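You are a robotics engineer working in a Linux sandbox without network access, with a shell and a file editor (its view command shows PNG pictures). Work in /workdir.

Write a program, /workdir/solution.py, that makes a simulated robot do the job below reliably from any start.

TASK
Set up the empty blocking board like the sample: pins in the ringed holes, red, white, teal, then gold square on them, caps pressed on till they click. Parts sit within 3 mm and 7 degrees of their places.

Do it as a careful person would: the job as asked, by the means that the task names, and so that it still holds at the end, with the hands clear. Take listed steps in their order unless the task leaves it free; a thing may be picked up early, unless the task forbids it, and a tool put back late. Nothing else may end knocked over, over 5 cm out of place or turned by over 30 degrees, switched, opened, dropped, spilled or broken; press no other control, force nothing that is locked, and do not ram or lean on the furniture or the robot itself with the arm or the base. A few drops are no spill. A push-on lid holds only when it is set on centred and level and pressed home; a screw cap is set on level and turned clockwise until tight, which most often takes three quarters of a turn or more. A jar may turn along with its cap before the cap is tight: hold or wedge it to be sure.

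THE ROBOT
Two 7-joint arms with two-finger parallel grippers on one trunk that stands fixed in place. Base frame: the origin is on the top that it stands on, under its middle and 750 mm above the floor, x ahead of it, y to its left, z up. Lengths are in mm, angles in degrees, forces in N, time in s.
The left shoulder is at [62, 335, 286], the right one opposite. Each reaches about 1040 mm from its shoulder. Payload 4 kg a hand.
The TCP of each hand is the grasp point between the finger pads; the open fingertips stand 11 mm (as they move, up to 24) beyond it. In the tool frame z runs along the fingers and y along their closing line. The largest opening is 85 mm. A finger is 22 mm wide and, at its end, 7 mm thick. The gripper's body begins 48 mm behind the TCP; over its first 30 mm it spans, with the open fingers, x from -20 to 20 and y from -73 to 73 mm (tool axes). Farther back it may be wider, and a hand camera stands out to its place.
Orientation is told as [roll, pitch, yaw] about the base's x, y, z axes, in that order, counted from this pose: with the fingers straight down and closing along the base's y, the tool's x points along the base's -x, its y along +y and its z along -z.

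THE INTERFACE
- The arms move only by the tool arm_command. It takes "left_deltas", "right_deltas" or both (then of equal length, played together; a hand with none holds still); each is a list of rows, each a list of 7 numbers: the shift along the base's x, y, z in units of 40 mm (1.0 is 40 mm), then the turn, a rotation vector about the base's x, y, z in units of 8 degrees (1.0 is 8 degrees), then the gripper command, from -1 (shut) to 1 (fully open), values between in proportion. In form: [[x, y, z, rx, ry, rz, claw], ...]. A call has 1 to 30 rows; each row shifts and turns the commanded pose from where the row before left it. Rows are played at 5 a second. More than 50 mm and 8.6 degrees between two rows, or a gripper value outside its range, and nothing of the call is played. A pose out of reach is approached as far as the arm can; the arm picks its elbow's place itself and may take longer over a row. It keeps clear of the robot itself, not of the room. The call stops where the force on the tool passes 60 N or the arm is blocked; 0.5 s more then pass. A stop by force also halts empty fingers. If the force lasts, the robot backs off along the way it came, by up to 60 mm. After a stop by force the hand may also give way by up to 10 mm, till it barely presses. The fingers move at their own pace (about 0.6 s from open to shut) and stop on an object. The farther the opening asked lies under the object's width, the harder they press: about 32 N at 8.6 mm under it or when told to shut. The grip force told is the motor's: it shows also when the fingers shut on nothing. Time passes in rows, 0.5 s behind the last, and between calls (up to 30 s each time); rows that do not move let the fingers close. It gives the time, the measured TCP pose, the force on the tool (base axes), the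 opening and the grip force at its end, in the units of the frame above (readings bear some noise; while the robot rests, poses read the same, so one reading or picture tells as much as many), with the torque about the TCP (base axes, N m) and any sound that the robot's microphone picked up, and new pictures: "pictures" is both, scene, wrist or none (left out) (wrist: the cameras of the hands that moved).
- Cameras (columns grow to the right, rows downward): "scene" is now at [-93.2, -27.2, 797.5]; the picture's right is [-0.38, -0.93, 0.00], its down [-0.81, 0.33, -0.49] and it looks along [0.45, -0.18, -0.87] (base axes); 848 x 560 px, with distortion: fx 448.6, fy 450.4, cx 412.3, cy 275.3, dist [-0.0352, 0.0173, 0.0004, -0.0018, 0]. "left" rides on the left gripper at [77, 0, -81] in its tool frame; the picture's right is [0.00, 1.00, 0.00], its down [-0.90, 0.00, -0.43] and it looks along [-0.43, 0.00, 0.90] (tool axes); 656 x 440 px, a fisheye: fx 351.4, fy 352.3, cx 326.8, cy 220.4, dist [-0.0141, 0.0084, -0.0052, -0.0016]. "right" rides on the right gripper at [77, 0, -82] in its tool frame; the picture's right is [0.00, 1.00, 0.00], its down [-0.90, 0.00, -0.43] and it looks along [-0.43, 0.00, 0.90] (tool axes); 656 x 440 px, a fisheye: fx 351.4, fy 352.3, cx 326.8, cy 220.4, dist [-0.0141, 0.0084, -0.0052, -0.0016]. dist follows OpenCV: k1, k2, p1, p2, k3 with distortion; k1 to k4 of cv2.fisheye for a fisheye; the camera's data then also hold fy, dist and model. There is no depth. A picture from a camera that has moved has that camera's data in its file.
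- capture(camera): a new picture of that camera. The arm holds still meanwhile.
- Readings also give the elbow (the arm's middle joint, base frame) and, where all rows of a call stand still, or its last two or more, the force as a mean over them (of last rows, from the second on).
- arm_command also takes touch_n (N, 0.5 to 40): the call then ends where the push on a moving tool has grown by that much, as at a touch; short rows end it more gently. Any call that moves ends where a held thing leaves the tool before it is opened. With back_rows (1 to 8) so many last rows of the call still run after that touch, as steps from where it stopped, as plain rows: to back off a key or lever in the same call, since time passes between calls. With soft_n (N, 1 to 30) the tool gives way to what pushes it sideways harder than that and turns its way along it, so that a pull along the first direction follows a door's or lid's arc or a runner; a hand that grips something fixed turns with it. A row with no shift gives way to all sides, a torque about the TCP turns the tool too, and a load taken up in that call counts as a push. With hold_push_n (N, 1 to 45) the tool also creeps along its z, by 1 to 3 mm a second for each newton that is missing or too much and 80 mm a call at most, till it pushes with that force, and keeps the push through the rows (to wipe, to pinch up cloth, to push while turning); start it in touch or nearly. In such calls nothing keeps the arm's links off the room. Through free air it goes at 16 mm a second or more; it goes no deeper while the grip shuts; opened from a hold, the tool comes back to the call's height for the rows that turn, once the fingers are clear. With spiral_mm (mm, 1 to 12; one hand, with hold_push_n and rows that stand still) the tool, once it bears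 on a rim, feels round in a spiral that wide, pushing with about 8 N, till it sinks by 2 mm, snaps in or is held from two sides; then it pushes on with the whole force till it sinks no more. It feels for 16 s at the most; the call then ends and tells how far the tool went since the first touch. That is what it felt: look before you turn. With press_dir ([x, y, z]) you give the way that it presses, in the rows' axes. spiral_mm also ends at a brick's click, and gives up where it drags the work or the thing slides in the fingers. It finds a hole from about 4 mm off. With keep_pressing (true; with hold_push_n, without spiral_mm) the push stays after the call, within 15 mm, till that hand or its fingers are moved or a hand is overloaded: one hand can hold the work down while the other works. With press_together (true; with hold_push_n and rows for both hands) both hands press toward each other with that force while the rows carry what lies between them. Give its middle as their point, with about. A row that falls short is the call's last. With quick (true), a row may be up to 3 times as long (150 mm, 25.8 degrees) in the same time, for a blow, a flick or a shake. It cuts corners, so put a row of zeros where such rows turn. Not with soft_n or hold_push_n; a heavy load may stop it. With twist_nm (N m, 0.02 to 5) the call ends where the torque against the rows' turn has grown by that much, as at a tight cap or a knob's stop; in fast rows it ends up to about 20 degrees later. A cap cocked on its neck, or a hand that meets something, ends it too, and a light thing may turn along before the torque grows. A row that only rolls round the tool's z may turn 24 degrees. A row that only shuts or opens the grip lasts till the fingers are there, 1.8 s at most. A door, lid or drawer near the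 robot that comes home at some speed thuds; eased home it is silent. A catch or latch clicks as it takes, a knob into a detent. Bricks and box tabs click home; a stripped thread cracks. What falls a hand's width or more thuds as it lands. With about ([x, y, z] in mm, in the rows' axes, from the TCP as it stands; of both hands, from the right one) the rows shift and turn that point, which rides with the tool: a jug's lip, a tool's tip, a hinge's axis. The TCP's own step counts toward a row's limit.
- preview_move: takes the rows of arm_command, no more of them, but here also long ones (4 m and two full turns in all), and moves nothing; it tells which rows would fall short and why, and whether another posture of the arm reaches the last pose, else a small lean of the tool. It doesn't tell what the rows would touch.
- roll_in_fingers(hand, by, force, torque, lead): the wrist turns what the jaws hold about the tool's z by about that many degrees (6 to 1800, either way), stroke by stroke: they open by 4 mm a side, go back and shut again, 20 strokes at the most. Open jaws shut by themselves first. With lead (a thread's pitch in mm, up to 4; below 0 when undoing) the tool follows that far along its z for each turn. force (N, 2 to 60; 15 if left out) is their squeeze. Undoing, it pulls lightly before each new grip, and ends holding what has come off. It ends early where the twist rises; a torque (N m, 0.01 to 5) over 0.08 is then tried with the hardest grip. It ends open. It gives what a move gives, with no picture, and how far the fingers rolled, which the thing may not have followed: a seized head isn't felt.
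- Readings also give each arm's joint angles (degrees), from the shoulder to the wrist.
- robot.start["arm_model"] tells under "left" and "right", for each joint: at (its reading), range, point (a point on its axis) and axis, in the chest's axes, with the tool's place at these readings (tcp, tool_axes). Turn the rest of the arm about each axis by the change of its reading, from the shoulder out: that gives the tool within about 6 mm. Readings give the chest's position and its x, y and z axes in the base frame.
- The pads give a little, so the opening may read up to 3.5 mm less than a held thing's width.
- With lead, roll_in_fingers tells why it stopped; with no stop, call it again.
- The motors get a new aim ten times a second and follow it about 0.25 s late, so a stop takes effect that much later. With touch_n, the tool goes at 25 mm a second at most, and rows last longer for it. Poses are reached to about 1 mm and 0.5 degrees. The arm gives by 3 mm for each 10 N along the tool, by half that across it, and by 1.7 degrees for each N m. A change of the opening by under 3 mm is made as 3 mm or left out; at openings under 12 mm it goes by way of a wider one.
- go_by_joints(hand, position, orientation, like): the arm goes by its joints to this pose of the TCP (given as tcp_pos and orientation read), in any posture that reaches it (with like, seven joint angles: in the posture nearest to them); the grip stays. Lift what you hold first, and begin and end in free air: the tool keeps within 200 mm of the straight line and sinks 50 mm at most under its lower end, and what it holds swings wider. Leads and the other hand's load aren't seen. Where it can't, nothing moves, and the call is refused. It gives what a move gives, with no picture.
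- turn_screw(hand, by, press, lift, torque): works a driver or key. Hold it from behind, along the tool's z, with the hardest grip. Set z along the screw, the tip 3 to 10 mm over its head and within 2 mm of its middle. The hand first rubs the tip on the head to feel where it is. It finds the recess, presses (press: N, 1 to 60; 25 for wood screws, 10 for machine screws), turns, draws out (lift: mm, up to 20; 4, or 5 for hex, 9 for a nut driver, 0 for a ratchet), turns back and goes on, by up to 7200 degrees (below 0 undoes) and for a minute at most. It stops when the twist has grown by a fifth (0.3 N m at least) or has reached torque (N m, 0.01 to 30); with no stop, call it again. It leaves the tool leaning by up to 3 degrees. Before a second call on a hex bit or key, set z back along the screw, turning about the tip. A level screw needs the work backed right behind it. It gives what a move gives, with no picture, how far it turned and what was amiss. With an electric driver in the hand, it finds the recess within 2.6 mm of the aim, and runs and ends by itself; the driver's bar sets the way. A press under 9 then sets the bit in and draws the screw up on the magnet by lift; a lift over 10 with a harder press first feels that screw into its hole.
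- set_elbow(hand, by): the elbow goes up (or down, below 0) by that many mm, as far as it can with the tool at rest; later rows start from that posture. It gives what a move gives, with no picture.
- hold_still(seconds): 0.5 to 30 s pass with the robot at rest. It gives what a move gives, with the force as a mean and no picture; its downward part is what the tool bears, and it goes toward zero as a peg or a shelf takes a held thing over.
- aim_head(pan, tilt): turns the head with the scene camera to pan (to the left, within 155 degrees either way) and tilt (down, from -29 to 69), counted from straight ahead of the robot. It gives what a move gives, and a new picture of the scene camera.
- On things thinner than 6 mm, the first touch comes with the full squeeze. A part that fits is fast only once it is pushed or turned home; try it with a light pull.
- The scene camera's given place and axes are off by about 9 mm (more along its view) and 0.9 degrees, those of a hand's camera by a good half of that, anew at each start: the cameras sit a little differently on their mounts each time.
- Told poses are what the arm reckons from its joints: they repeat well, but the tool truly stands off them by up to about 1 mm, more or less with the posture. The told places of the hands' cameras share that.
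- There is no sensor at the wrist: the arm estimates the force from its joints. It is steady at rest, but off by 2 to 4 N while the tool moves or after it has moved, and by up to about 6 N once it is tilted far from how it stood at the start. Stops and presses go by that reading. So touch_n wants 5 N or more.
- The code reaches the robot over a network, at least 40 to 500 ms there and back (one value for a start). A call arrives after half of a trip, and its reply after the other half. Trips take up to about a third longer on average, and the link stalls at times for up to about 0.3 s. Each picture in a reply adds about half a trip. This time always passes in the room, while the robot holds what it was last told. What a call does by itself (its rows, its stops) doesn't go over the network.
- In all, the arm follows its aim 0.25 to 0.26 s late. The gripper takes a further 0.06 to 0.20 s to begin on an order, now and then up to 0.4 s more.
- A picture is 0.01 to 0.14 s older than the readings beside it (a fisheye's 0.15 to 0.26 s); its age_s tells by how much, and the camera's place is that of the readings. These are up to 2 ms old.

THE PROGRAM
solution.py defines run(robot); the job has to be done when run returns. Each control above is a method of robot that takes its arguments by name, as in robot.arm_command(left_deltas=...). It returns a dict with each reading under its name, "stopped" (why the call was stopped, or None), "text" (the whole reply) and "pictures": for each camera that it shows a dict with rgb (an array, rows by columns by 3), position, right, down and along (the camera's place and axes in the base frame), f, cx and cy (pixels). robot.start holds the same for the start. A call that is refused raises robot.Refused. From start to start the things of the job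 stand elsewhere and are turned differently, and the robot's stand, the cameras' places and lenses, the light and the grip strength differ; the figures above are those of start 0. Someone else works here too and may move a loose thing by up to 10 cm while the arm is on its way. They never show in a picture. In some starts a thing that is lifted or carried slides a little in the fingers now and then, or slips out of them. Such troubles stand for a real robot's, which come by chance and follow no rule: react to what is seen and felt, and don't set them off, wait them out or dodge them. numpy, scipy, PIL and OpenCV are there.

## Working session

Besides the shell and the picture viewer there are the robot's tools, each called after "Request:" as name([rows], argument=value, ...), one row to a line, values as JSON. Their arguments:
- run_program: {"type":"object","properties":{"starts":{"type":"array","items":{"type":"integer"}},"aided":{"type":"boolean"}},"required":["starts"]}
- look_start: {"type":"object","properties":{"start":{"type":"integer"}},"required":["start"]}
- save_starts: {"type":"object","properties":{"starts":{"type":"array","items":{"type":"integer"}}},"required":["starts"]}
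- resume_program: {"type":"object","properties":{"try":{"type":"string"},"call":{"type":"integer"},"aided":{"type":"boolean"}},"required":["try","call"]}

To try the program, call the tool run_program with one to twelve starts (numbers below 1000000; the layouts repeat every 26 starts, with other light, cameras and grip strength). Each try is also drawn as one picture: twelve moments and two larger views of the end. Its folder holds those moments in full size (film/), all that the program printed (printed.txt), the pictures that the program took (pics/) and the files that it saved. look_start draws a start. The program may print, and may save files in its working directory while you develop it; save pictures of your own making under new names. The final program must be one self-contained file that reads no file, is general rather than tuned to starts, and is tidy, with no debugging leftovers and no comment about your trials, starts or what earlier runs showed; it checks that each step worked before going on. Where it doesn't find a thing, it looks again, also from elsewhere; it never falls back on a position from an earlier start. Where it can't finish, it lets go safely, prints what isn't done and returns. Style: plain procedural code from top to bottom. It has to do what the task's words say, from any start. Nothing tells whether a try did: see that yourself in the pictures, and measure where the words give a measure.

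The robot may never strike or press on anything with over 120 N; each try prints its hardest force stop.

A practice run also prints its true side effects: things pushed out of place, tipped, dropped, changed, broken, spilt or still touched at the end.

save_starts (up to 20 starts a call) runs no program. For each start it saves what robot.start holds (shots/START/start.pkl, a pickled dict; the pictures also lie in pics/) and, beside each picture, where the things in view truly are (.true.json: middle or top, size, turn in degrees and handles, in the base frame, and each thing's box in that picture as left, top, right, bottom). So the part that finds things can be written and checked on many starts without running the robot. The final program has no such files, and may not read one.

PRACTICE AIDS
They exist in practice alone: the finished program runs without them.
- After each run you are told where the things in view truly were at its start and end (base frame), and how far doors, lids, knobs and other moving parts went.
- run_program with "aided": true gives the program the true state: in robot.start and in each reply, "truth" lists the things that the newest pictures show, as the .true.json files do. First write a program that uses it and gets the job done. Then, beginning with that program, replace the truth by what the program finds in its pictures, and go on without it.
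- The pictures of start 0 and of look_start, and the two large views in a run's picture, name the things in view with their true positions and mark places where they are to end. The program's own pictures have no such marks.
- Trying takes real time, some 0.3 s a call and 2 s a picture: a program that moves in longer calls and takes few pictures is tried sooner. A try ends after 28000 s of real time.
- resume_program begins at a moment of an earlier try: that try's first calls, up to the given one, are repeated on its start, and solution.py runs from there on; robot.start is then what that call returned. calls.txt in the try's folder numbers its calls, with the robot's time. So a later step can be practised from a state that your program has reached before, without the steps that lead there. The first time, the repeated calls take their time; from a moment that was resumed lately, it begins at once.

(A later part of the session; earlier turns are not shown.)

Request:
run_program(starts=[514,524,526,230,523,527,531,535], aided=true)

```text
start 514: the program ran to its end; ended at 667 s after 409 calls; force stops 0; side effects: none; picture: runs/030_start514/film.png
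truly, at the start (base frame, mm): blocking board middle [371.0, -150.0, 11.0], turned 57.0 degrees; blocking pin middle [491.0, -116.0, 36.0], turned 34.0 degrees; blocking pin middle [528.0, -90.0, 36.0], turned 34.0 degrees; blocking pin middle [565.0, -65.0, 36.0], turned 34.0 degrees; blocking pin middle [603.0, -40.0, 36.0], turned 34.0 degrees; granny square middle [232.0, -413.0, 19.0], turned 80.0 degrees; granny square middle [337.0, -341.0, 19.0], turned 80.0 degrees; granny square middle [321.0, -429.0, 19.0], turned 80.0 degrees; granny square middle [248.0, -325.0, 19.0], turned 80.0 degrees; pin cap middle [318.0, -32.0, 7.0], turned 7.0 degrees; pin cap middle [610.0, -172.0, 7.0], turned -85.0 degrees; pin cap middle [463.0, -252.0, 7.0], turned 36.0 degrees; pin cap middle [518.0, -203.0, 7.0], turned 94.0 degrees; pin rack middle [547.0, -78.0, 10.0], turned 34.0 degrees; rubber stamp middle [382.0, 28.0, 39.0], turned 45.0 degrees; kitchen scale tare button middle [559.0, 197.0, 19.0], slid to -0.0 (shut 0.0, open 2.0)
truly, at the end (base frame, mm): blocking board middle [371.0, -150.0, 11.0], turned 57.0 degrees; blocking pin middle [376.0, -177.0, 38.0], turned 35.0 degrees; blocking pin middle [397.0, -145.0, 38.0], turned 34.0 degrees; blocking pin middle [344.0, -156.0, 38.0], turned 166.0 degrees; blocking pin middle [366.0, -124.0, 38.0], turned -81.0 degrees; granny square middle [232.0, -413.0, 19.0], turned 80.0 degrees; granny square middle [337.0, -341.0, 19.0], turned 80.0 degrees; granny square middle [321.0, -429.0, 19.0], turned 80.0 degrees; granny square middle [248.0, -325.0, 19.0], turned 80.0 degrees; pin cap middle [318.0, -32.0, 7.0], turned 7.0 degrees; pin cap middle [610.0, -172.0, 7.0], turned -85.0 degrees; pin cap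 middle [463.0, -252.0, 7.0], turned 36.0 degrees; pin cap middle [518.0, -203.0, 7.0], turned 94.0 degrees; zero key middle [260.0, -72.0, 25.0], slid to -0.0 (shut 0.0, open 2.0); count key middle [232.0, -100.0, 25.0], slid to -0.0 (shut 0.0, open 2.0); row counter middle [233.0, -78.0, 12.0], turned 45.0 degrees
truly, parts that move: kitchen scale tare button slides from 0 (shut) to 2 (open) mm: -0 at the start, -0 to -0 on the way, -0 at the end; press ram slides from 0 (shut) to 24 (open) mm: -0 at the start, -0 to -0 on the way, -0 at the end; zero key slides from 0 (shut) to 2 (open) mm: -0 at the start, -0 to -0 on the way, -0 at the end; count key slides from 0 (shut) to 2 (open) mm: -0 at the start, -0 to -0 on the way, -0 at the end; press lever turns from 0 (shut) to 65 (open) degrees: -0 at the start, -0 to -0 on the way, -0 at the end
injected pin 3 [376.3, -96.5, 157.9]
Trying again: the pin is not in the hand.
injected pin 6 [338.8, -103.2, 151.5]
Trying again: the pin is not in the hand.
Trying again: the fingers did not get round the pin.
Trying again: the fingers did not get round the pin.
Trying again: the fingers did not get round the pin.
Trying again: the fingers did not get round the pin.
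Done
real 1172

start 524: the program ran to its end; ended at 380 s after 244 calls; force stops 0; side effects: none; picture: runs/030_start524/film.png
truly, at the start (base frame, mm): blocking board middle [424.0, -184.0, 11.0], turned 90.0 degrees; blocking pin middle [538.0, -115.0, 36.0], turned 30.0 degrees; blocking pin middle [577.0, -93.0, 36.0], turned 30.0 degrees; blocking pin middle [616.0, -70.0, 36.0], turned 30.0 degrees; blocking pin middle [655.0, -47.0, 36.0], turned 30.0 degrees; granny square middle [193.0, -358.0, 19.0], turned 61.0 degrees; granny square middle [315.0, -323.0, 19.0], turned 61.0 degrees; granny square middle [271.0, -401.0, 19.0], turned 61.0 degrees; granny square middle [236.0, -279.0, 19.0], turned 61.0 degrees; pin cap middle [423.0, -37.0, 7.0], turned -92.0 degrees; pin cap middle [348.0, -61.0, 7.0], turned -72.0 degrees; pin cap middle [451.0, -304.0, 7.0], turned 133.0 degrees; pin cap middle [537.0, -254.0, 7.0], turned -92.0 degrees; rubber stamp middle [382.0, 28.0, 39.0], turned 45.0 degrees; zero key middle [260.0, -72.0, 25.0], slid to -0.0 (shut 0.0, open 2.0); index card middle [290.0, 120.0, 0.0], turned 135.0 degrees
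truly, at the end (base frame, mm): blocking board middle [425.0, -184.0, 11.0], turned 90.0 degrees; blocking pin middle [443.0, -203.0, 38.0], turned 30.0 degrees; blocking pin middle [405.0, -203.0, 38.0], turned 30.0 degrees; blocking pin middle [443.0, -165.0, 38.0], turned 112.0 degrees; blocking pin middle [406.0, -165.0, 38.0], turned 30.0 degrees; granny square middle [193.0, -358.0, 19.0], turned 61.0 degrees; granny square middle [315.0, -323.0, 19.0], turned 61.0 degrees; granny square middle [271.0, -401.0, 19.0], turned 61.0 degrees; granny square middle [236.0, -279.0, 19.0], turned 61.0 degrees; pin cap middle [423.0, -37.0, 7.0], turned -92.0 degrees; pin cap middle [348.0, -61.0, 7.0], turned -72.0 degrees; pin cap middle [451.0, -304.0, 7.0], turned 133.0 degrees; pin cap middle [537.0, -254.0, 7.0], turned -92.0 degrees; zero key middle [260.0, -72.0, 25.0], slid to -0.0 (shut 0.0, open 2.0); count key middle [232.0, -100.0, 25.0], slid to -0.0 (shut 0.0, open 2.0); rubber stamp middle [382.0, 28.0, 39.0], turned 45.0 degrees
truly, parts that move: zero key slides from 0 (shut) to 2 (open) mm: -0 at the start, -0 to -0 on the way, -0 at the end; press ram slides from 0 (shut) to 24 (open) mm: -0 at the start, -0 to -0 on the way, -0 at the end; count key slides from 0 (shut) to 2 (open) mm: -0 at the start, -0 to -0 on the way, -0 at the end; kitchen scale tare button slides from 0 (shut) to 2 (open) mm: -0 at the start, -0 to -0 on the way, -0 at the end; press lever turns from 0 (shut) to 65 (open) degrees: -0 at the start, -0 to -0 on the way, -0 at the end
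injected pin 2 [578.4, -92.6, 94.0]
Trying again: the pin is not in the hand.
injected pin 4 [395.0, -134.5, 151.9]
Trying again: the pin is not in the hand.
Done
real 743

start 526: the program ran to its end; ended at 838 s after 498 calls; force stops 0; side effects: none; picture: runs/030_start526/film.png
truly, at the start (base frame, mm): blocking board middle [435.0, -237.0, 11.0], turned -78.0 degrees; blocking pin middle [488.0, -18.0, 36.0], turned 33.0 degrees; blocking pin middle [526.0, 6.0, 36.0], turned 33.0 degrees; blocking pin middle [564.0, 31.0, 36.0], turned 33.0 degrees; blocking pin middle [602.0, 55.0, 36.0], turned 33.0 degrees; granny square middle [219.0, -392.0, 19.0], turned 81.0 degrees; granny square middle [322.0, -317.0, 19.0], turned 81.0 degrees; granny square middle [307.0, -406.0, 19.0], turned 81.0 degrees; granny square middle [233.0, -303.0, 19.0], turned 81.0 degrees; pin cap middle [314.0, -53.0, 7.0], turned -49.0 degrees; pin cap middle [331.0, -161.0, 7.0], turned -117.0 degrees; pin cap middle [354.0, -29.0, 7.0], turned 131.0 degrees; pin cap middle [626.0, -4.0, 7.0], turned -13.0 degrees; rubber stamp middle [382.0, 28.0, 39.0], turned 45.0 degrees; pin rack middle [545.0, 18.0, 10.0], turned 33.0 degrees; kitchen scale middle [460.0, 219.0, 9.0], turned 45.0 degrees
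truly, at the end (base frame, mm): blocking board middle [435.0, -237.0, 11.0], turned -78.0 degrees; blocking pin middle [457.0, -251.0, 38.0], turned -31.0 degrees; blocking pin middle [420.0, -259.0, 38.0], turned 33.0 degrees; blocking pin middle [450.0, -214.0, 38.0], turned 33.0 degrees; blocking pin middle [577.0, 54.0, 23.0], turned 32.0 degrees; granny square middle [219.0, -392.0, 19.0], turned 81.0 degrees; granny square middle [322.0, -317.0, 19.0], turned 81.0 degrees; granny square middle [307.0, -406.0, 19.0], turned 81.0 degrees; granny square middle [233.0, -303.0, 19.0], turned 81.0 degrees; pin cap middle [314.0, -53.0, 7.0], turned -49.0 degrees; pin cap middle [314.0, -159.0, 7.0], turned 179.0 degrees; pin cap middle [354.0, -29.0, 7.0], turned 131.0 degrees; pin cap middle [626.0, -4.0, 7.0], turned -13.0 degrees; press lever middle [174.0, 463.0, 224.0], turned to -0.0 degrees (shut 0.0, open 65.0); bead cup middle [368.0, 438.0, 30.0], turned 45.0 degrees; sorting bowl middle [286.0, 336.0, 23.0], turned 45.0 degrees
truly, parts that move: zero key slides from 0 (shut) to 2 (open) mm: -0 at the start, -0 to -0 on the way, -0 at the end; count key slides from 0 (shut) to 2 (open) mm: -0 at the start, -0 to -0 on the way, -0 at the end; kitchen scale tare button slides from 0 (shut) to 2 (open) mm: -0 at the start, -0 to -0 on the way, -0 at the end; press lever turns from 0 (shut) to 65 (open) degrees: -0 at the start, -0 to -0 on the way, -0 at the end
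injected pin 1 [404.3, -188.5, 152.3]
Trying again: the pin is not in the hand.
injected pin 6 [479.1, -97.5, 158.2]
Trying again: the pin is not in the hand.
Trying again: the fingers did not get hold of the pin.
Trying again: the pin is not in the hand.
Trying again: the arm fell short.
Trying again: no way was found to reach the place.
Trying again: no way was found to reach the place.
Trying again: no way was found to reach the place.
Trying again: no way was found to reach the place.
Trying again: no way was found to reach the place.
Not done no way was found to reach the place
real 1394

start 230: the program ran to its end; ended at 873 s after 454 calls; force stops 0; side effects: none; picture: runs/030_start230/film.png
truly, at the start (base frame, mm): blocking board middle [396.0, -236.0, 11.0], turned 141.0 degrees; blocking pin middle [506.0, -82.0, 36.0], turned 46.0 degrees; blocking pin middle [537.0, -50.0, 36.0], turned 46.0 degrees; blocking pin middle [568.0, -17.0, 36.0], turned 46.0 degrees; blocking pin middle [599.0, 16.0, 36.0], turned 46.0 degrees; granny square middle [185.0, -381.0, 19.0], turned 64.0 degrees; granny square middle [306.0, -340.0, 19.0], turned 64.0 degrees; granny square middle [266.0, -421.0, 19.0], turned 64.0 degrees; granny square middle [225.0, -300.0, 19.0], turned 64.0 degrees; pin cap middle [470.0, -121.0, 7.0], turned -151.0 degrees; pin cap middle [282.0, -123.0, 7.0], turned 151.0 degrees; pin cap middle [644.0, -96.0, 7.0], turned 47.0 degrees; pin cap middle [714.0, -6.0, 7.0], turned 69.0 degrees; pin rack middle [552.0, -33.0, 10.0], turned 46.0 degrees; rubber stamp middle [382.0, 28.0, 39.0], turned 45.0 degrees; kitchen scale tare button middle [559.0, 197.0, 19.0], slid to -0.0 (shut 0.0, open 2.0)
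truly, at the end (base frame, mm): blocking board middle [396.0, -236.0, 11.0], turned 140.0 degrees; blocking pin middle [399.0, -262.0, 38.0], turned 46.0 degrees; blocking pin middle [423.0, -233.0, 38.0], turned 46.0 degrees; blocking pin middle [369.0, -238.0, 38.0], turned -165.0 degrees; blocking pin middle [626.0, 46.0, 15.0], turned -159.0 degrees; granny square middle [185.0, -381.0, 19.0], turned 64.0 degrees; granny square middle [306.0, -340.0, 19.0], turned 64.0 degrees; granny square middle [266.0, -421.0, 19.0], turned 64.0 degrees; granny square middle [225.0, -300.0, 19.0], turned 64.0 degrees; pin cap middle [470.0, -121.0, 7.0], turned -151.0 degrees; pin cap middle [282.0, -123.0, 7.0], turned 151.0 degrees; pin cap middle [644.0, -96.0, 7.0], turned 47.0 degrees; pin cap middle [714.0, -6.0, 7.0], turned 69.0 degrees; press lever middle [174.0, 463.0, 224.0], turned to -0.0 degrees (shut 0.0, open 65.0); bead cup middle [368.0, 438.0, 30.0], turned 45.0 degrees; sorting bowl middle [286.0, 336.0, 23.0], turned 45.0 degrees
truly, parts that move: kitchen scale tare button slides from 0 (shut) to 2 (open) mm: -0 at the start, -0 to -0 on the way, -0 at the end; press lever turns from 0 (shut) to 65 (open) degrees: -0 at the start, -0 to -0 on the way, -0 at the end; zero key slides from 0 (shut) to 2 (open) mm: -0 at the start, -0 to -0 on the way, -0 at the end; count key slides from 0 (shut) to 2 (open) mm: -0 at the start, -0 to -0 on the way, -0 at the end
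injected pin 3 [415.3, -144.9, 158.2]
Trying again: the pin is not in the hand.
Trying again: the pin is not in the hand.
Trying again: the pin is not in the hand.
injected pin 9 [572.4, -7.5, 157.3]
Trying again: the pin is not in the hand.
Trying again: no way was found to reach the place.
Trying again: no way was found to reach the place.
Trying again: no way was found to reach the place.
Trying again: no way was found to reach the place.
Trying again: no way was found to reach the place.
Not done no way was found to reach the place
real 1334

start 523: the program ran to its end; ended at 557 s after 332 calls; force stops 0; side effects: none; picture: runs/030_start523/film.png
truly, at the start (base frame, mm): blocking board middle [385.0, -194.0, 11.0], turned -42.0 degrees; blocking pin middle [541.0, -97.0, 36.0], turned 61.0 degrees; blocking pin middle [563.0, -58.0, 36.0], turned 61.0 degrees; blocking pin middle [585.0, -19.0, 36.0], turned 61.0 degrees; blocking pin middle [607.0, 20.0, 36.0], turned 61.0 degrees; granny square middle [192.0, -369.0, 19.0], turned 59.0 degrees; granny square middle [315.0, -337.0, 19.0], turned 59.0 degrees; granny square middle [269.0, -415.0, 19.0], turned 59.0 degrees; granny square middle [238.0, -291.0, 19.0], turned 59.0 degrees; pin cap middle [414.0, 80.0, 7.0], turned -179.0 degrees; pin cap middle [709.0, 74.0, 7.0], turned 86.0 degrees; pin cap middle [284.0, -32.0, 7.0], turned 40.0 degrees; pin cap middle [418.0, -93.0, 7.0], turned -55.0 degrees; pin rack middle [574.0, -39.0, 10.0], turned 61.0 degrees; rubber stamp middle [382.0, 28.0, 39.0], turned 45.0 degrees; kitchen scale tare button middle [559.0, 197.0, 19.0], slid to -0.0 (shut 0.0, open 2.0)
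truly, at the end (base frame, mm): blocking board middle [387.0, -195.0, 11.0], turned -41.0 degrees; blocking pin middle [414.0, -193.0, 38.0], turned -24.0 degrees; blocking pin middle [389.0, -222.0, 38.0], turned 61.0 degrees; blocking pin middle [360.0, -196.0, 38.0], turned -153.0 degrees; blocking pin middle [385.0, -168.0, 38.0], turned 61.0 degrees; granny square middle [192.0, -369.0, 19.0], turned 59.0 degrees; granny square middle [315.0, -337.0, 19.0], turned 59.0 degrees; granny square middle [269.0, -415.0, 19.0], turned 59.0 degrees; granny square middle [238.0, -291.0, 19.0], turned 59.0 degrees; pin cap middle [414.0, 80.0, 7.0], turned -179.0 degrees; pin cap middle [709.0, 74.0, 7.0], turned 86.0 degrees; pin cap middle [284.0, -32.0, 7.0], turned 40.0 degrees; pin cap middle [418.0, -93.0, 7.0], turned -55.0 degrees; zero key middle [260.0, -72.0, 25.0], slid to -0.0 (shut 0.0, open 2.0); count key middle [232.0, -100.0, 25.0], slid to -0.0 (shut 0.0, open 2.0); row counter middle [233.0, -78.0, 12.0], turned 45.0 degrees
truly, parts that move: kitchen scale tare button slides from 0 (shut) to 2 (open) mm: -0 at the start, -0 to -0 on the way, -0 at the end; press lever turns from 0 (shut) to 65 (open) degrees: -0 at the start, -0 to -0 on the way, -0 at the end; zero key slides from 0 (shut) to 2 (open) mm: -0 at the start, -0 to -0 on the way, -0 at the end; count key slides from 0 (shut) to 2 (open) mm: -0 at the start, -0 to -0 on the way, -0 at the end
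injected pin 1 [334.7, -164.7, 151.6]
Trying again: the pin is not in the hand.
injected pin 4 [335.6, -165.6, 152.6]
Trying again: the pin is not in the hand.
Trying again: the fingers did not get round the pin.
Trying again: the fingers did not get round the pin.
Done
real 961

start 527: the program ran to its end; ended at 520 s after 321 calls; force stops 0; side effects: none; picture: runs/030_start527/film.png
truly, at the start (base frame, mm): blocking board middle [395.0, -221.0, 11.0], turned -17.0 degrees; blocking pin middle [469.0, -50.0, 36.0], turned 49.0 degrees; blocking pin middle [498.0, -16.0, 36.0], turned 49.0 degrees; blocking pin middle [528.0, 18.0, 36.0], turned 49.0 degrees; blocking pin middle [558.0, 51.0, 36.0], turned 49.0 degrees; granny square middle [208.0, -401.0, 19.0], turned 60.0 degrees; granny square middle [331.0, -367.0, 19.0], turned 60.0 degrees; granny square middle [286.0, -446.0, 19.0], turned 60.0 degrees; granny square middle [253.0, -323.0, 19.0], turned 60.0 degrees; pin cap middle [479.0, -150.0, 7.0], turned 82.0 degrees; pin cap middle [615.0, -161.0, 7.0], turned 171.0 degrees; pin cap middle [657.0, -83.0, 7.0], turned -119.0 degrees; pin cap middle [529.0, -86.0, 7.0], turned -62.0 degrees; pin rack middle [513.0, 1.0, 10.0], turned 49.0 degrees; drying stand middle [270.0, -384.0, 8.0], turned 60.0 degrees; rubber stamp middle [382.0, 28.0, 39.0], turned 45.0 degrees
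truly, at the end (base frame, mm): blocking board middle [395.0, -220.0, 11.0], turned -17.0 degrees; blocking pin middle [407.0, -244.0, 38.0], turned -50.0 degrees; blocking pin middle [419.0, -208.0, 38.0], turned 41.0 degrees; blocking pin middle [371.0, -232.0, 38.0], turned 59.0 degrees; blocking pin middle [383.0, -196.0, 38.0], turned 49.0 degrees; granny square middle [208.0, -401.0, 19.0], turned 60.0 degrees; granny square middle [331.0, -367.0, 19.0], turned 60.0 degrees; granny square middle [286.0, -446.0, 19.0], turned 60.0 degrees; granny square middle [253.0, -323.0, 19.0], turned 60.0 degrees; pin cap middle [479.0, -150.0, 7.0], turned 82.0 degrees; pin cap middle [615.0, -161.0, 7.0], turned 171.0 degrees; pin cap middle [657.0, -83.0, 7.0], turned -119.0 degrees; pin cap middle [529.0, -86.0, 7.0], turned -62.0 degrees; zero key middle [260.0, -72.0, 25.0], slid to -0.0 (shut 0.0, open 2.0); count key middle [232.0, -100.0, 25.0], slid to -0.0 (shut 0.0, open 2.0); row counter middle [233.0, -78.0, 12.0], turned 45.0 degrees
truly, parts that move: press lever turns from 0 (shut) to 65 (open) degrees: -0 at the start, -0 to -0 on the way, -0 at the end; zero key slides from 0 (shut) to 2 (open) mm: -0 at the start, -0 to -0 on the way, -0 at the end; count key slides from 0 (shut) to 2 (open) mm: -0 at the start, -0 to -0 on the way, -0 at the end; kitchen scale tare button slides from 0 (shut) to 2 (open) mm: -0 at the start, -0 to -0 on the way, -0 at the end
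injected pin 1 [349.8, -181.4, 151.1]
Trying again: the pin is not in the hand.
injected pin 3 [424.1, -98.9, 158.1]
Trying again: the pin is not in the hand.
Trying again: the pin is not in the hand.
Trying again: the pin had slid in the fingers.
Done
real 923

start 531: the program ran to its end; ended at 502 s after 287 calls; force stops 0; side effects: block board is still touched; picture: runs/030_start531/film.png
truly, at the start (base frame, mm): blocking board middle [449.0, -255.0, 11.0], turned 65.0 degrees; blocking pin middle [490.0, -109.0, 36.0], turned 50.0 degrees; blocking pin middle [518.0, -75.0, 36.0], turned 50.0 degrees; blocking pin middle [547.0, -40.0, 36.0], turned 50.0 degrees; blocking pin middle [576.0, -6.0, 36.0], turned 50.0 degrees; granny square middle [230.0, -375.0, 19.0], turned 45.0 degrees; granny square middle [358.0, -376.0, 19.0], turned 45.0 degrees; granny square middle [294.0, -439.0, 19.0], turned 45.0 degrees; granny square middle [294.0, -312.0, 19.0], turned 45.0 degrees; pin cap middle [232.0, -176.0, 7.0], turned -85.0 degrees; pin cap middle [643.0, 91.0, 7.0], turned 146.0 degrees; pin cap middle [340.0, -154.0, 7.0], turned -55.0 degrees; pin cap middle [557.0, -226.0, 7.0], turned 130.0 degrees; rubber stamp middle [382.0, 28.0, 39.0], turned 45.0 degrees; zero key middle [260.0, -72.0, 25.0], slid to -0.0 (shut 0.0, open 2.0); index card middle [290.0, 120.0, 0.0], turned 135.0 degrees
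truly, at the end (base frame, mm): blocking board middle [449.0, -255.0, 11.0], turned 65.0 degrees; blocking pin middle [458.0, -280.0, 38.0], turned 50.0 degrees; blocking pin middle [474.0, -246.0, 38.0], turned 50.0 degrees; blocking pin middle [372.0, -254.0, 3.0], turned 138.0 degrees; blocking pin middle [576.0, -6.0, 36.0], turned 50.0 degrees; granny square middle [230.0, -375.0, 19.0], turned 45.0 degrees; granny square middle [358.0, -376.0, 19.0], turned 45.0 degrees; granny square middle [294.0, -439.0, 19.0], turned 45.0 degrees; granny square middle [294.0, -312.0, 19.0], turned 45.0 degrees; pin cap middle [232.0, -176.0, 7.0], turned -85.0 degrees; pin cap middle [643.0, 91.0, 7.0], turned 146.0 degrees; pin cap middle [340.0, -154.0, 7.0], turned -55.0 degrees; pin cap middle [557.0, -226.0, 7.0], turned 130.0 degrees; drying stand middle [294.0, -376.0, 8.0], turned 45.0 degrees; count key middle [232.0, -100.0, 25.0], slid to -0.0 (shut 0.0, open 2.0); zero key middle [260.0, -72.0, 25.0], slid to -0.0 (shut 0.0, open 2.0)
truly, parts that move: zero key slides from 0 (shut) to 2 (open) mm: -0 at the start, -0 to -0 on the way, -0 at the end; count key slides from 0 (shut) to 2 (open) mm: -0 at the start, -0 to -0 on the way, -0 at the end; kitchen scale tare button slides from 0 (shut) to 2 (open) mm: -0 at the start, -0 to -0 on the way, -0 at the end; press lever turns from 0 (shut) to 65 (open) degrees: -0 at the start, -0 to -0 on the way, -0 at the end
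injected pin 3 [404.6, -218.1, 151.9]
Trying again: the pin is not in the hand.
Trying again: the fingers did not get round the pin.
Trying again: the fingers did not get round the pin.
Trying again: the fingers did not get round the pin.
Trying again: the fingers did not get round the pin.
Trying again: the fingers did not get round the pin.
Not done the fingers did not get round the pin
real 885

start 535: the program ran to its end; ended at 443 s after 262 calls; force stops 0; side effects: none; picture: runs/030_start535/film.png
truly, at the start (base frame, mm): blocking board middle [394.0, -153.0, 11.0], turned -18.0 degrees; blocking pin middle [538.0, -73.0, 36.0], turned 49.0 degrees; blocking pin middle [567.0, -39.0, 36.0], turned 49.0 degrees; blocking pin middle [597.0, -6.0, 36.0], turned 49.0 degrees; blocking pin middle [627.0, 28.0, 36.0], turned 49.0 degrees; granny square middle [241.0, -367.0, 19.0], turned 52.0 degrees; granny square middle [367.0, -351.0, 19.0], turned 52.0 degrees; granny square middle [312.0, -422.0, 19.0], turned 52.0 degrees; granny square middle [296.0, -296.0, 19.0], turned 52.0 degrees; pin cap middle [439.0, -307.0, 7.0], turned 107.0 degrees; pin cap middle [444.0, -17.0, 7.0], turned 9.0 degrees; pin cap middle [639.0, -71.0, 7.0], turned -3.0 degrees; pin cap middle [498.0, -114.0, 7.0], turned 1.0 degrees; drying stand middle [304.0, -359.0, 8.0], turned 52.0 degrees; pin rack middle [582.0, -22.0, 10.0], turned 49.0 degrees; kitchen scale tare button middle [559.0, 197.0, 19.0], slid to -0.0 (shut 0.0, open 2.0)
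truly, at the end (base frame, mm): blocking board middle [395.0, -153.0, 11.0], turned -18.0 degrees; blocking pin middle [407.0, -177.0, 38.0], turned 12.0 degrees; blocking pin middle [419.0, -141.0, 38.0], turned 48.0 degrees; blocking pin middle [370.0, -165.0, 38.0], turned -40.0 degrees; blocking pin middle [382.0, -129.0, 38.0], turned 49.0 degrees; granny square middle [241.0, -367.0, 19.0], turned 52.0 degrees; granny square middle [367.0, -351.0, 19.0], turned 52.0 degrees; granny square middle [312.0, -422.0, 19.0], turned 52.0 degrees; granny square middle [296.0, -296.0, 19.0], turned 52.0 degrees; pin cap middle [439.0, -307.0, 7.0], turned 107.0 degrees; pin cap middle [444.0, -17.0, 7.0], turned 9.0 degrees; pin cap middle [639.0, -71.0, 7.0], turned -3.0 degrees; pin cap middle [498.0, -114.0, 7.0], turned 1.0 degrees; zero key middle [260.0, -72.0, 25.0], slid to -0.0 (shut 0.0, open 2.0); count key middle [232.0, -100.0, 25.0], slid to -0.0 (shut 0.0, open 2.0); rubber stamp middle [382.0, 28.0, 39.0], turned 45.0 degrees
truly, parts that move: kitchen scale tare button slides from 0 (shut) to 2 (open) mm: -0 at the start, -0 to -0 on the way, -0 at the end; zero key slides from 0 (shut) to 2 (open) mm: -0 at the start, -0 to -0 on the way, -0 at the end; count key slides from 0 (shut) to 2 (open) mm: -0 at the start, -0 to -0 on the way, -0 at the end; press lever turns from 0 (shut) to 65 (open) degrees: -0 at the start, -0 to -0 on the way, -0 at the end
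injected pin 1 [350.3, -114.3, 151.1]
Trying again: the pin is not in the hand.
injected pin 4 [385.2, -98.5, 158.0]
Trying again: the pin is not in the hand.
Done
real 807
```

```bash
cd /workdir; cat ev.sh; for s in 526 230; do echo == $s; grep -n "rod\|Trying\|in hand\|^end\|^thread\|^depth\|refused" runs/030_start$s/trace.txt | cut -c1-150; done
```

```text
#!/bin/bash
grep -E "^($2)" runs/$1*/trace.txt | sed -E 's/np.float(32|64)//g; s/([0-9]\.[0-9]{2})[0-9]+/\1/g; s/ +/ /g; s/Trying again/T/' | cut -c1-110
== 526
59:Trying again: the pin is not in the hand.
76:rod 0.5874710315158889 [ 351.65 -129.27    3.      0.7     0.71    0.  ]
93:end 0.27897218 17.25 0.5 [1.62 1.  ]
96:end 0.30570474 17.0 1.0 [0.92 0.98]
99:end 0.4580095 17.0 1.0 [0.94 0.95]
115:in hand [-32.34  -0.    55.8 ] [ 0.62 -0.    0.62]
122:in hand [-32.3  -0.   57. ] [-0.09  0.   -0.09]
126:thread [0. 0.] False -7.895606481562851 
129:depth -0.33966023388484246
147:in hand [ 0.07  0.   65.8 ] [-0.   -0.25 -0.  ]
154:in hand [ 0.07 -0.25 66.3 ] [-0.12  0.    0.  ]
158:thread [0. 0.] False -8.095406456860886 
161:depth -0.5037081336454605
174:in hand [-0.06  0.   65.4 ] [-0.12 -0.13  0.  ]
181:in hand [-0.19 -0.12 66.  ] [-0.37 -0.    0.  ]
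185:thread [0. 0.] False -8.900815840441794 
188:depth -0.5952985055359221
200:Trying again: the pin is not in the hand.
217:rod 0.9781820898151696 [495.87 -85.77   3.    -0.51  -0.86   0.  ]
223:Trying again: the fingers did not get hold of the pin.
243:rod 0.9841069075979594 [428.95 -61.58   3.     0.51   0.86   0.  ]
251:Trying again: the pin is not in the hand.
269:rod 0.9910611648769816 [430.63 -57.97   3.    -0.5   -0.86   0.  ]
286:end 0.23292258 17.75 0.5 [2.07 0.96]
289:end 0.30404988 17.0 0.75 [0.77 1.06]
292:end 0.2041179 17.5 1.0 [1.4  0.71]
295:end 0.27408522 17.0 1.0 [1.06 1.04]
298:end 0.39679816 18.0 1.0 [1.22 0.88]
308:refused [561.15  78.83 170.  ] [  0.  -45.  302.7] it found no way there; nothing moved
310:refused [561.15  78.83 170.  ] [  0.  -45.  302.7] it found no way there; nothing moved
314:Trying again: the arm fell short.
332:rod 0.6586646458477657 [562.49  70.2   30.64  -0.24  -0.6    0.76]
333:Trying again: no way was found to reach the place.
351:rod 0.6335680595017484 [561.37  68.27  33.5    0.17   0.65  -0.74]
352:Trying again: no way was found to reach the place.
370:rod 0.6641101845072258 [562.    66.17  34.14  -0.14  -0.7    0.7 ]
371:Trying again: no way was found to reach the place.
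389:rod 0.675930397133694 [562.03  70.95  30.27   0.22   0.61  -0.76]
390:Trying again: no way was found to reach the place.
408:rod 0.6668491218132286 [562.22  70.9   30.24  -0.21  -0.61   0.77]
409:Trying again: no way was found to reach the place.
427:rod 0.6553375120288747 [562.68  70.24  30.18   0.2    0.61  -0.76]
== 230
49:in hand [ 0.35  0.   66.1 ] [-0.25 -0.    0.  ]
56:in hand [ 0.1  -0.   66.37] [-1.    0.25 -0.  ]
60:thread [0. 0.] False -7.812614722908961 
63:depth -0.5659901098948552
76:in hand [-0.18  0.   66.3 ] [-0.12  0.   -0.  ]
83:in hand [-0.3  -0.   66.09] [-1.  0. -0.]
88:thread [0. 0.] False -8.214005425978883 
91:depth -0.19139755422612836
103:Trying again: the pin is not in the hand.
120:rod 0.9952631341697638 [ 441.69 -120.72    3.      0.77    0.64    0.  ]
136:Trying again: the pin is not in the hand.
154:rod 0.9128983773338752 [541.13  53.16   3.    -0.86  -0.51   0.  ]
172:end 0.6012888 31.25 -0.25 [0.93 1.94]
177:end 0.2973514 30.75 1.0 [1.01 1.01]
180:end 0.44258443 31.5 0.25 [0.73 1.  ]
195:Trying again: the pin is not in the hand.
215:rod 0.7516030676055985 [540.69 -21.69  23.     0.7   -0.72   0.  ]
231:end 0.4648649 20.75 -0.25 [0.92 2.4 ]
236:end 0.70138925 20.75 0.25 [0.36 1.  ]
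239:end 0.45310906 20.75 0.25 [1. 1.]
257:in hand [-32.13   0.    56.84] [ 0.88 -0.    0.88]
264:in hand [-31.01  -0.    57.49] [-0.71 -0.   -0.71]
268:thread [0. 0.] False -8.184427719176242 
271:depth 0.22125903677808623
288:Trying again: the pin is not in the hand.
305:rod 0.5491862251934969 [629.29  50.23  14.36   0.58   0.65  -0.49]
306:Trying again: no way was found to reach the place.
324:rod 0.5448716153165846 [629.19  50.25  14.18  -0.59  -0.65   0.48]
325:Trying again: no way was found to reach the place.
343:rod 0.548458063706391 [629.37  50.47  13.88  -0.58  -0.65   0.49]
344:Trying again: no way was found to reach the place.
362:rod 0.5474005925043268 [629.44  50.51  13.79  -0.59  -0.65   0.48]
363:Trying again: no way was found to reach the place.
381:rod 0.5517312774951496 [629.37  50.07  14.26   0.58   0.65  -0.49]
382:Trying again: no way was found to reach the place.
400:rod 0.5491462664472272 [629.21  50.    14.53  -0.58  -0.65   0.49]
```

```bash
cd /workdir; sed -n '215,226p;243,252p;299,316p' runs/030_start526/trace.txt | cut -c1-330; echo; sed -n '120,137p;181,196p' runs/030_start230/trace.txt | cut -c1-260
```

```text
  #252 take_loose_pin/find_loose_pin/travel t 400.4 [542.3, -259.2, 274.8] [0.0, 33.1, -82.0] F [-1.7, -1.1, -0.7] w 0.0 35.3 J [-21, 33, -18, 78, -23, 79, 110]   
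  #253 capture take_loose_pin/find_loose_pin/look
rod 0.9781820898151696 [495.87 -85.77   3.    -0.51  -0.86   0.  ]
  #256 take_loose_pin/take_lying_pin/travel t 410.5 [496.0, -86.2, 50.0] [0.0, -0.4, -120.9] F [-1.7, -1.0, -1.6] w 26.0 0.1 J [40, 44, 17, 95, -16, 44, 44]   
  #257 take_lying_pin/feel/push t 413.6 [496.7, -85.9, 24.1] [0.0, -0.4, -120.9] F [-2.0, -1.6, -0.2] w 26.0 0.0 J [39, 47, 16, 95, -17, 41, 44] stopped in row 11 (right hand): the force on the tool changed by as much as was asked; the  
  #258 take_lying_pin/feel/push t 414.8 [496.9, -86.1, 24.1] [0.0, -0.4, -120.9] F [-2.0, -1.6, -0.1] w 26.0 0.1 J [39, 47, 16, 95, -17, 41, 44] stopped in row 2 (right hand): the force on the tool changed by as much as was asked; the   
  #259 set_pin/take_loose_pin/take_lying_pin t 415.9 [495.8, -86.0, 24.9] [0.0, -0.3, -120.9] F [0.0, -0.8, -1.2] w 26.0 0.1 J [39, 46, 16, 95, -17, 41, 44]   
  #260 take_lying_pin/take/grip t 417.1 [495.9, -86.0, 24.9] [0.0, -0.3, -120.9] F [0.0, -0.7, -1.2] w 0.0 35.1 J [39, 46, 16, 95, -17, 41, 44]   
Trying again: the fingers did not get hold of the pin.
  #261 job/get_clear/rise t 418.8 [495.9, -85.5, 115.4] [0.1, -0.3, -120.9] F [0.5, -1.0, 0.3] w 0.0 35.3 J [40, 38, 18, 92, -13, 53, 41]   
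  #263 look_at/travel/rise t 420.4 [496.4, -85.8, 170.2] [0.1, -0.3, -120.9] F [0.2, -0.2, -2.6] w 29.9 0.0 J [40, 34, 18, 88, -11, 61, 39]   
  #264 look_at/travel/swing t 428.9 [530.4, 44.1, 170.3] [0.2, 24.0, 122.5] F [-1.7, -1.0, -1.2] w 29.9 0.0 J [50, 51, 2, 56, 22, 81, -112]   
rod 0.9841069075979594 [428.95 -61.58   3.     0.51   0.86   0.  ]
  #286 take_loose_pin/take_lying_pin/travel t 466.9 [429.0, -61.2, 49.5] [0.0, 0.2, -120.6] F [0.3, 0.7, -0.4] w 26.0 0.0 J [50, 40, 21, 104, -22, 39, 43]   
  #287 take_lying_pin/feel/push t 469.8 [428.8, -61.4, 23.6] [0.1, 0.1, -120.6] F [-1.8, 0.8, -0.2] w 26.0 0.0 J [48, 43, 19, 105, -23, 35, 44] stopped in row 11 (right hand): the force on the tool changed by as much as was asked; the  
  #288 take_lying_pin/feel/push t 471.0 [429.0, -61.4, 23.7] [0.1, 0.2, -120.6] F [-1.3, -0.7, 1.8] w 26.0 0.0 J [48, 43, 19, 105, -22, 35, 44] stopped in row 2 (right hand): the force on the tool changed by as much as was asked; the   
  #289 set_pin/take_loose_pin/take_lying_pin t 472.1 [428.9, -61.6, 25.0] [0.0, 0.2, -120.6] F [-0.6, 0.2, -1.3] w 26.0 0.0 J [48, 43, 19, 105, -22, 35, 44]   
  #290 take_lying_pin/take/grip t 473.3 [428.9, -61.6, 24.9] [0.0, 0.2, -120.6] F [-1.0, 0.2, -2.5] w 6.0 42.3 J [48, 43, 19, 105, -22, 35, 44]   
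  #291 set_pin/take_loose_pin/take_lying_pin t 474.5 [429.1, -61.4, 45.2] [0.0, 0.2, -120.6] F [-0.7, -1.8, -0.3] w 6.0 42.1 J [49, 41, 20, 104, -21, 38, 42]   
  #293 look_at/travel/rise t 477.0 [428.6, -61.2, 172.1] [0.1, 0.3, -120.6] F [0.7, 1.0, 0.4] w 0.0 35.3 J [53, 29, 26, 97, -14, 57, 37] stopped in row 7 (right hand): the held thing left the tool; the commanded pose is now the thud 
Trying again: the pin is not in the hand.
  #295 look_at/travel/swing t 485.0 [521.1, 37.3, 169.8] [0.2, 24.1, 143.0] F [0.6, -1.8, -1.9] w 0.0 35.1 J [52, 44, 2, 72, 25, 65, -98]   
  #350 preview roomiest/best_plan/rehearse right hand would fall short: row 9, 10, 11, 12 (row 9: the arm would meet the other arm; short by 3.0 mm and 7.0 degrees; another posture of the arm reaches the last pose)
  #351 stand_pin_up/travel/rise t 561.5 [546.9, 36.1, 212.5] [0.0, 19.8, -147.4] F [-0.2, -1.6, -1.5] w 6.0 41.9 J [38, 32, 0, 84, 3, 44, -7]   
  #352 stand_pin_up/travel/swing t 566.7 [579.1, 50.9, 213.1] [0.1, 0.4, 122.8] F [1.7, 0.1, -1.0] w 6.0 42.1 J [37, 52, 2, 42, -2, 86, -93]   
  #353 set_pin/stand_pin_up/travel t 568.8 [578.9, 51.3, 64.4] [0.0, 0.2, 122.5] F [-0.1, 0.3, -1.3] w 6.0 42.5 J [36, 58, 1, 56, 0, 65, -94]   
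  #354 stand_pin_up/feel/push t 571.7 [578.8, 50.6, 44.7] [0.0, 0.1, 122.5] F [0.6, -1.8, 0.8] w 6.0 42.5 J [36, 60, 1, 57, -1, 63, -93] stopped in row 11 (right hand): the force on the tool changed by as much as was asked; the  
  #355 stand_pin_up/feel/push t 573.1 [578.8, 50.6, 44.7] [0.0, 0.1, 122.5] F [0.0, -1.4, 0.7] w 6.0 42.6 J [37, 60, 1, 57, -1, 63, -93] stopped in row 3 (right hand): the force on the tool changed by as much as was asked; the   
  #356 stand_pin_up/release/grip t 574.6 [578.8, 50.6, 44.6] [0.0, 0.1, 122.5] F [0.5, -1.0, -0.1] w 13.9 0.1 J [37, 60, 1, 57, -1, 63, -93]   
  #357 job/set_pin/stand_pin_up t 575.9 [579.3, 51.1, 69.6] [0.0, 0.1, 122.5] F [1.6, 0.3, -0.9] w 13.9 0.1 J [37, 58, 1, 56, -1, 66, -93]   
  #358 stand_pin_up/travel/rise t 577.7 [578.9, 50.7, 169.5] [-0.1, 0.1, 122.5] F [1.0, 2.5, -1.2] w 26.0 0.1 J [37, 53, 2, 48, -1, 79, -93]   
refused [561.15  78.83 170.  ] [  0.  -45.  302.7] it found no way there; nothing moved
  #359 stand_pin_up/travel/swing t 582.7 [460.1, -229.8, 280.4] [-0.1, 0.1, 179.8] F [0.7, 2.2, -0.6] w 26.0 0.1 J [13, 16, -1, 93, 0, 71, -14]   
refused [561.15  78.83 170.  ] [  0.  -45.  302.7] it found no way there; nothing moved
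  #360 set_pin/stand_pin_up/travel t 583.7 [460.1, -229.8, 280.0] [-0.1, 0.1, 179.8] F [0.6, 1.3, 0.9] w 26.0 0.1 J [13, 16, -1, 93, 0, 71, -14]   
  #361 stand_pin_up/travel/swing t 587.6 [530.6, -13.5, 203.1] [-0.1, -31.2, -93.9] F [1.3, 1.3, -0.2] w 26.0 0.0 J [47, 60, 10, 35, 14, 107, 47]   
  #362 set_pin/stand_pin_up/travel t 589.2 [549.0, 41.1, 183.5] [0.1, -39.8, -72.5] F [-1.3, -1.1, -0.1] w 26.0 0.0 J [55, 68, 12, 25, 24, 107, 62]   
Trying again: the arm fell short.
  #363 job/get_clear/swing t 593.9 [459.6, -229.9, 280.7] [0.0, 0.0, -179.9] F [0.0, -0.1, -0.2] w 26.0 0.1 J [15, 16, 1, 93, 0, 71, -14]   
  #366 find_rack/look_at/travel t 597.8 [522.2, 37.4, 114.5] [-0.3, 24.1, 142.6] F [-0.4, -0.8, -0.3] w 29.9 0.0 J [59, 48, 16, 77, 15, 56, -94]   

rod 0.9952631341697638 [ 441.69 -120.72    3.      0.77    0.64    0.  ]
  #143 take_lying_pin/travel/swing t 240.5 [442.2, -121.2, 169.9] [-0.4, 0.0, -140.4] F [0.4, -1.2, -0.7] w 0.0 20.8 J [29, 26, 0, 101, -1, 54, 12]   
  #144 take_loose_pin/take_lying_pin/travel t 242.6 [441.0, -120.4, 49.7] [0.3, -0.1, -140.4] F [1.8, -0.1, -0.1] w 26.0 0.1 J [29, 38, 0, 108, 0, 34, 11]   
  #145 take_lying_pin/feel/push t 245.6 [441.3, -120.2, 24.0] [0.3, -0.1, -140.4] F [-0.5, 0.1, 2.5] w 26.0 0.1 J [29, 41, 0, 108, 0, 31, 11] stopped in row 11 (right hand): the force on the tool changed by as much as was asked; the  
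  #146 take_lying_pin/feel/push t 247.0 [441.5, -120.1, 24.0] [0.3, -0.1, -140.4] F [0.2, 0.7, 1.3] w 26.0 0.0 J [29, 41, 0, 108, 0, 31, 11] stopped in row 2 (right hand): the force on the tool changed by as much as was asked; the   
  #147 set_pin/take_loose_pin/take_lying_pin t 248.1 [441.4, -120.1, 25.2] [0.3, -0.1, -140.4] F [-0.4, 0.4, 0.9] w 26.0 0.1 J [29, 41, 0, 108, 0, 31, 11]   
  #148 take_lying_pin/take/grip t 249.4 [441.4, -120.1, 25.2] [0.3, -0.1, -140.4] F [0.1, 0.6, 0.6] w 6.0 24.4 J [29, 41, 0, 108, 0, 31, 11]   
  #149 set_pin/take_loose_pin/take_lying_pin t 250.8 [441.5, -120.1, 44.8] [0.3, -0.1, -140.4] F [1.0, 0.4, -1.8] w 6.0 24.4 J [29, 38, 0, 108, 0, 34, 10]   
  #151 look_at/travel/rise t 253.9 [441.7, -120.2, 213.7] [0.3, -0.1, -140.4] F [0.8, 1.1, 0.5] w 6.0 25.1 J [28, 22, 0, 96, 0, 61, 10]   
  #152 look_at/travel/swing t 260.4 [531.1, -12.8, 213.1] [0.1, 23.9, 136.4] F [-0.5, -1.5, 1.0] w 6.0 24.6 J [46, 39, -1, 73, 26, 70, -100]   
  #153 find_rack/look_at/travel t 262.1 [530.2, -11.9, 158.3] [0.1, 23.9, 136.5] F [-0.2, 0.9, 0.2] w 6.0 24.6 J [47, 42, 0, 78, 27, 63, -103]   
  #154 capture find_rack/look_at/look
rack 0.8952210545539856 [552.77 -33.16  20.    46.15] 0.9364161849710982
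  #155 capture stand_pin_up/measure_held_pin/look
  #157 measure_held_pin/travel/rise t 265.5 [530.0, -12.3, 212.8] [0.1, 23.9, 136.4] F [0.9, -1.7, -0.4] w 6.0 24.6 J [47, 39, 0, 73, 26, 70, -100]   
  #158 measure_held_pin/travel/swing t 271.4 [498.6, -68.9, 207.6] [0.1, 20.7, -145.0] F [-0.4, 0.2, 1.3] w 0.0 20.7 J [28, 20, -2, 105, -2, 34, 7] stopped (right hand): the held thing left the tool; the commanded pose is now the measured thud 
Trying again: the pin is not in the hand.
  #160 look_at/travel/swing t 278.5 [529.6, -11.3, 170.2] [0.0, 24.1, 136.3] F [1.1, 0.0, 0.1] w 0.0 20.8 J [47, 41, 1, 77, 26, 64, -103]   
  #209 stand_pin_up/travel/rise t 372.2 [530.1, -51.2, 213.4] [0.0, 20.2, -133.4] F [1.2, 0.1, -1.1] w 6.0 24.3 J [29, 25, 3, 97, -12, 40, 28]   
  #210 stand_pin_up/travel/swing t 378.4 [535.1, -16.2, 212.3] [0.2, 0.4, 136.4] F [0.9, -0.2, -0.3] w 6.0 23.7 J [35, 40, 2, 67, -1, 74, -76]   
  #211 set_pin/stand_pin_up/travel t 380.6 [533.9, -16.3, 65.4] [-0.2, 0.6, 135.9] F [1.3, -0.8, -1.0] w 6.0 24.7 J [34, 49, 1, 78, 0, 53, -78]   
  #212 stand_pin_up/feel/push t 383.7 [534.7, -16.1, 44.2] [-0.2, 0.6, 135.9] F [0.7, 0.3, 2.2] w 6.0 23.7 J [34, 50, 1, 79, 0, 50, -78] stopped in row 12 (right hand): the force on the tool changed by as much as was asked; the  
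  #213 stand_pin_up/feel/push t 385.1 [534.7, -16.0, 44.2] [-0.2, 0.6, 135.9] F [1.4, 0.5, 1.0] w 6.0 24.5 J [34, 50, 1, 79, 0, 50, -78] stopped in row 3 (right hand): the force on the tool changed by as much as was asked; the   
  #214 stand_pin_up/release/grip t 386.3 [534.5, -16.0, 44.3] [-0.2, 0.6, 135.9] F [1.6, 0.4, 1.0] w 14.0 0.0 J [34, 50, 1, 79, 0, 50, -78]   
  #215 job/set_pin/stand_pin_up t 387.6 [533.5, -16.5, 69.4] [-0.2, 0.6, 135.9] F [0.9, -0.6, -0.3] w 14.0 0.1 J [34, 48, 1, 78, 0, 53, -78]   
  #216 stand_pin_up/travel/rise t 389.6 [534.1, -16.5, 169.6] [-0.3, 0.6, 135.9] F [1.5, 0.0, -0.9] w 26.0 0.0 J [34, 41, 1, 72, 0, 67, -77]   
  #217 stand_pin_up/travel/swing t 397.5 [521.4, -3.5, 170.0] [-0.1, -45.0, -43.9] F [0.4, -0.7, 1.5] w 26.0 0.0 J [64, 48, 12, 78, 38, 69, 62]   
  #218 set_pin/stand_pin_up/travel t 399.5 [520.5, -3.3, 62.7] [-0.2, -45.0, -43.5] F [1.6, 0.1, 2.1] w 26.0 0.0 J [64, 58, 12, 81, 40, 59, 53]   
  #219 close_in/feel/push t 401.1 [520.8, -2.5, 40.5] [-0.2, -45.1, -43.5] F [0.4, -0.2, 0.5] w 26.0 0.1 J [64, 60, 12, 80, 40, 58, 52]   
  #220 stand_pin_up/take/grip t 402.3 [520.8, -2.6, 40.5] [-0.2, -45.0, -43.5] F [0.6, 0.0, 0.5] w 6.0 24.8 J [64, 60, 12, 80, 41, 58, 52]   
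  #221 job/set_pin/stand_pin_up t 403.6 [520.5, -2.9, 60.8] [-0.2, -45.0, -43.5] F [-1.2, 0.2, -2.4] w 6.0 0.1 J [64, 58, 12, 81, 40, 59, 53]   
  #222 view_board/travel/rise t 404.7 [520.7, -3.0, 76.1] [0.1, -45.0, -43.6] F [0.1, 0.7, 0.6] w 0.0 20.1 J [64, 56, 12, 81, 40, 60, 54] stopped in row 1 (right hand): the held thing left the tool; the commanded pose is now the  
Trying again: the pin is not in the hand.
  #223 job/get_clear/rise t 406.0 [520.9, -3.5, 115.6] [0.1, -44.9, -43.6] F [2.1, -0.1, -0.3] w 0.0 21.0 J [64, 52, 11, 80, 40, 63, 57]   
```

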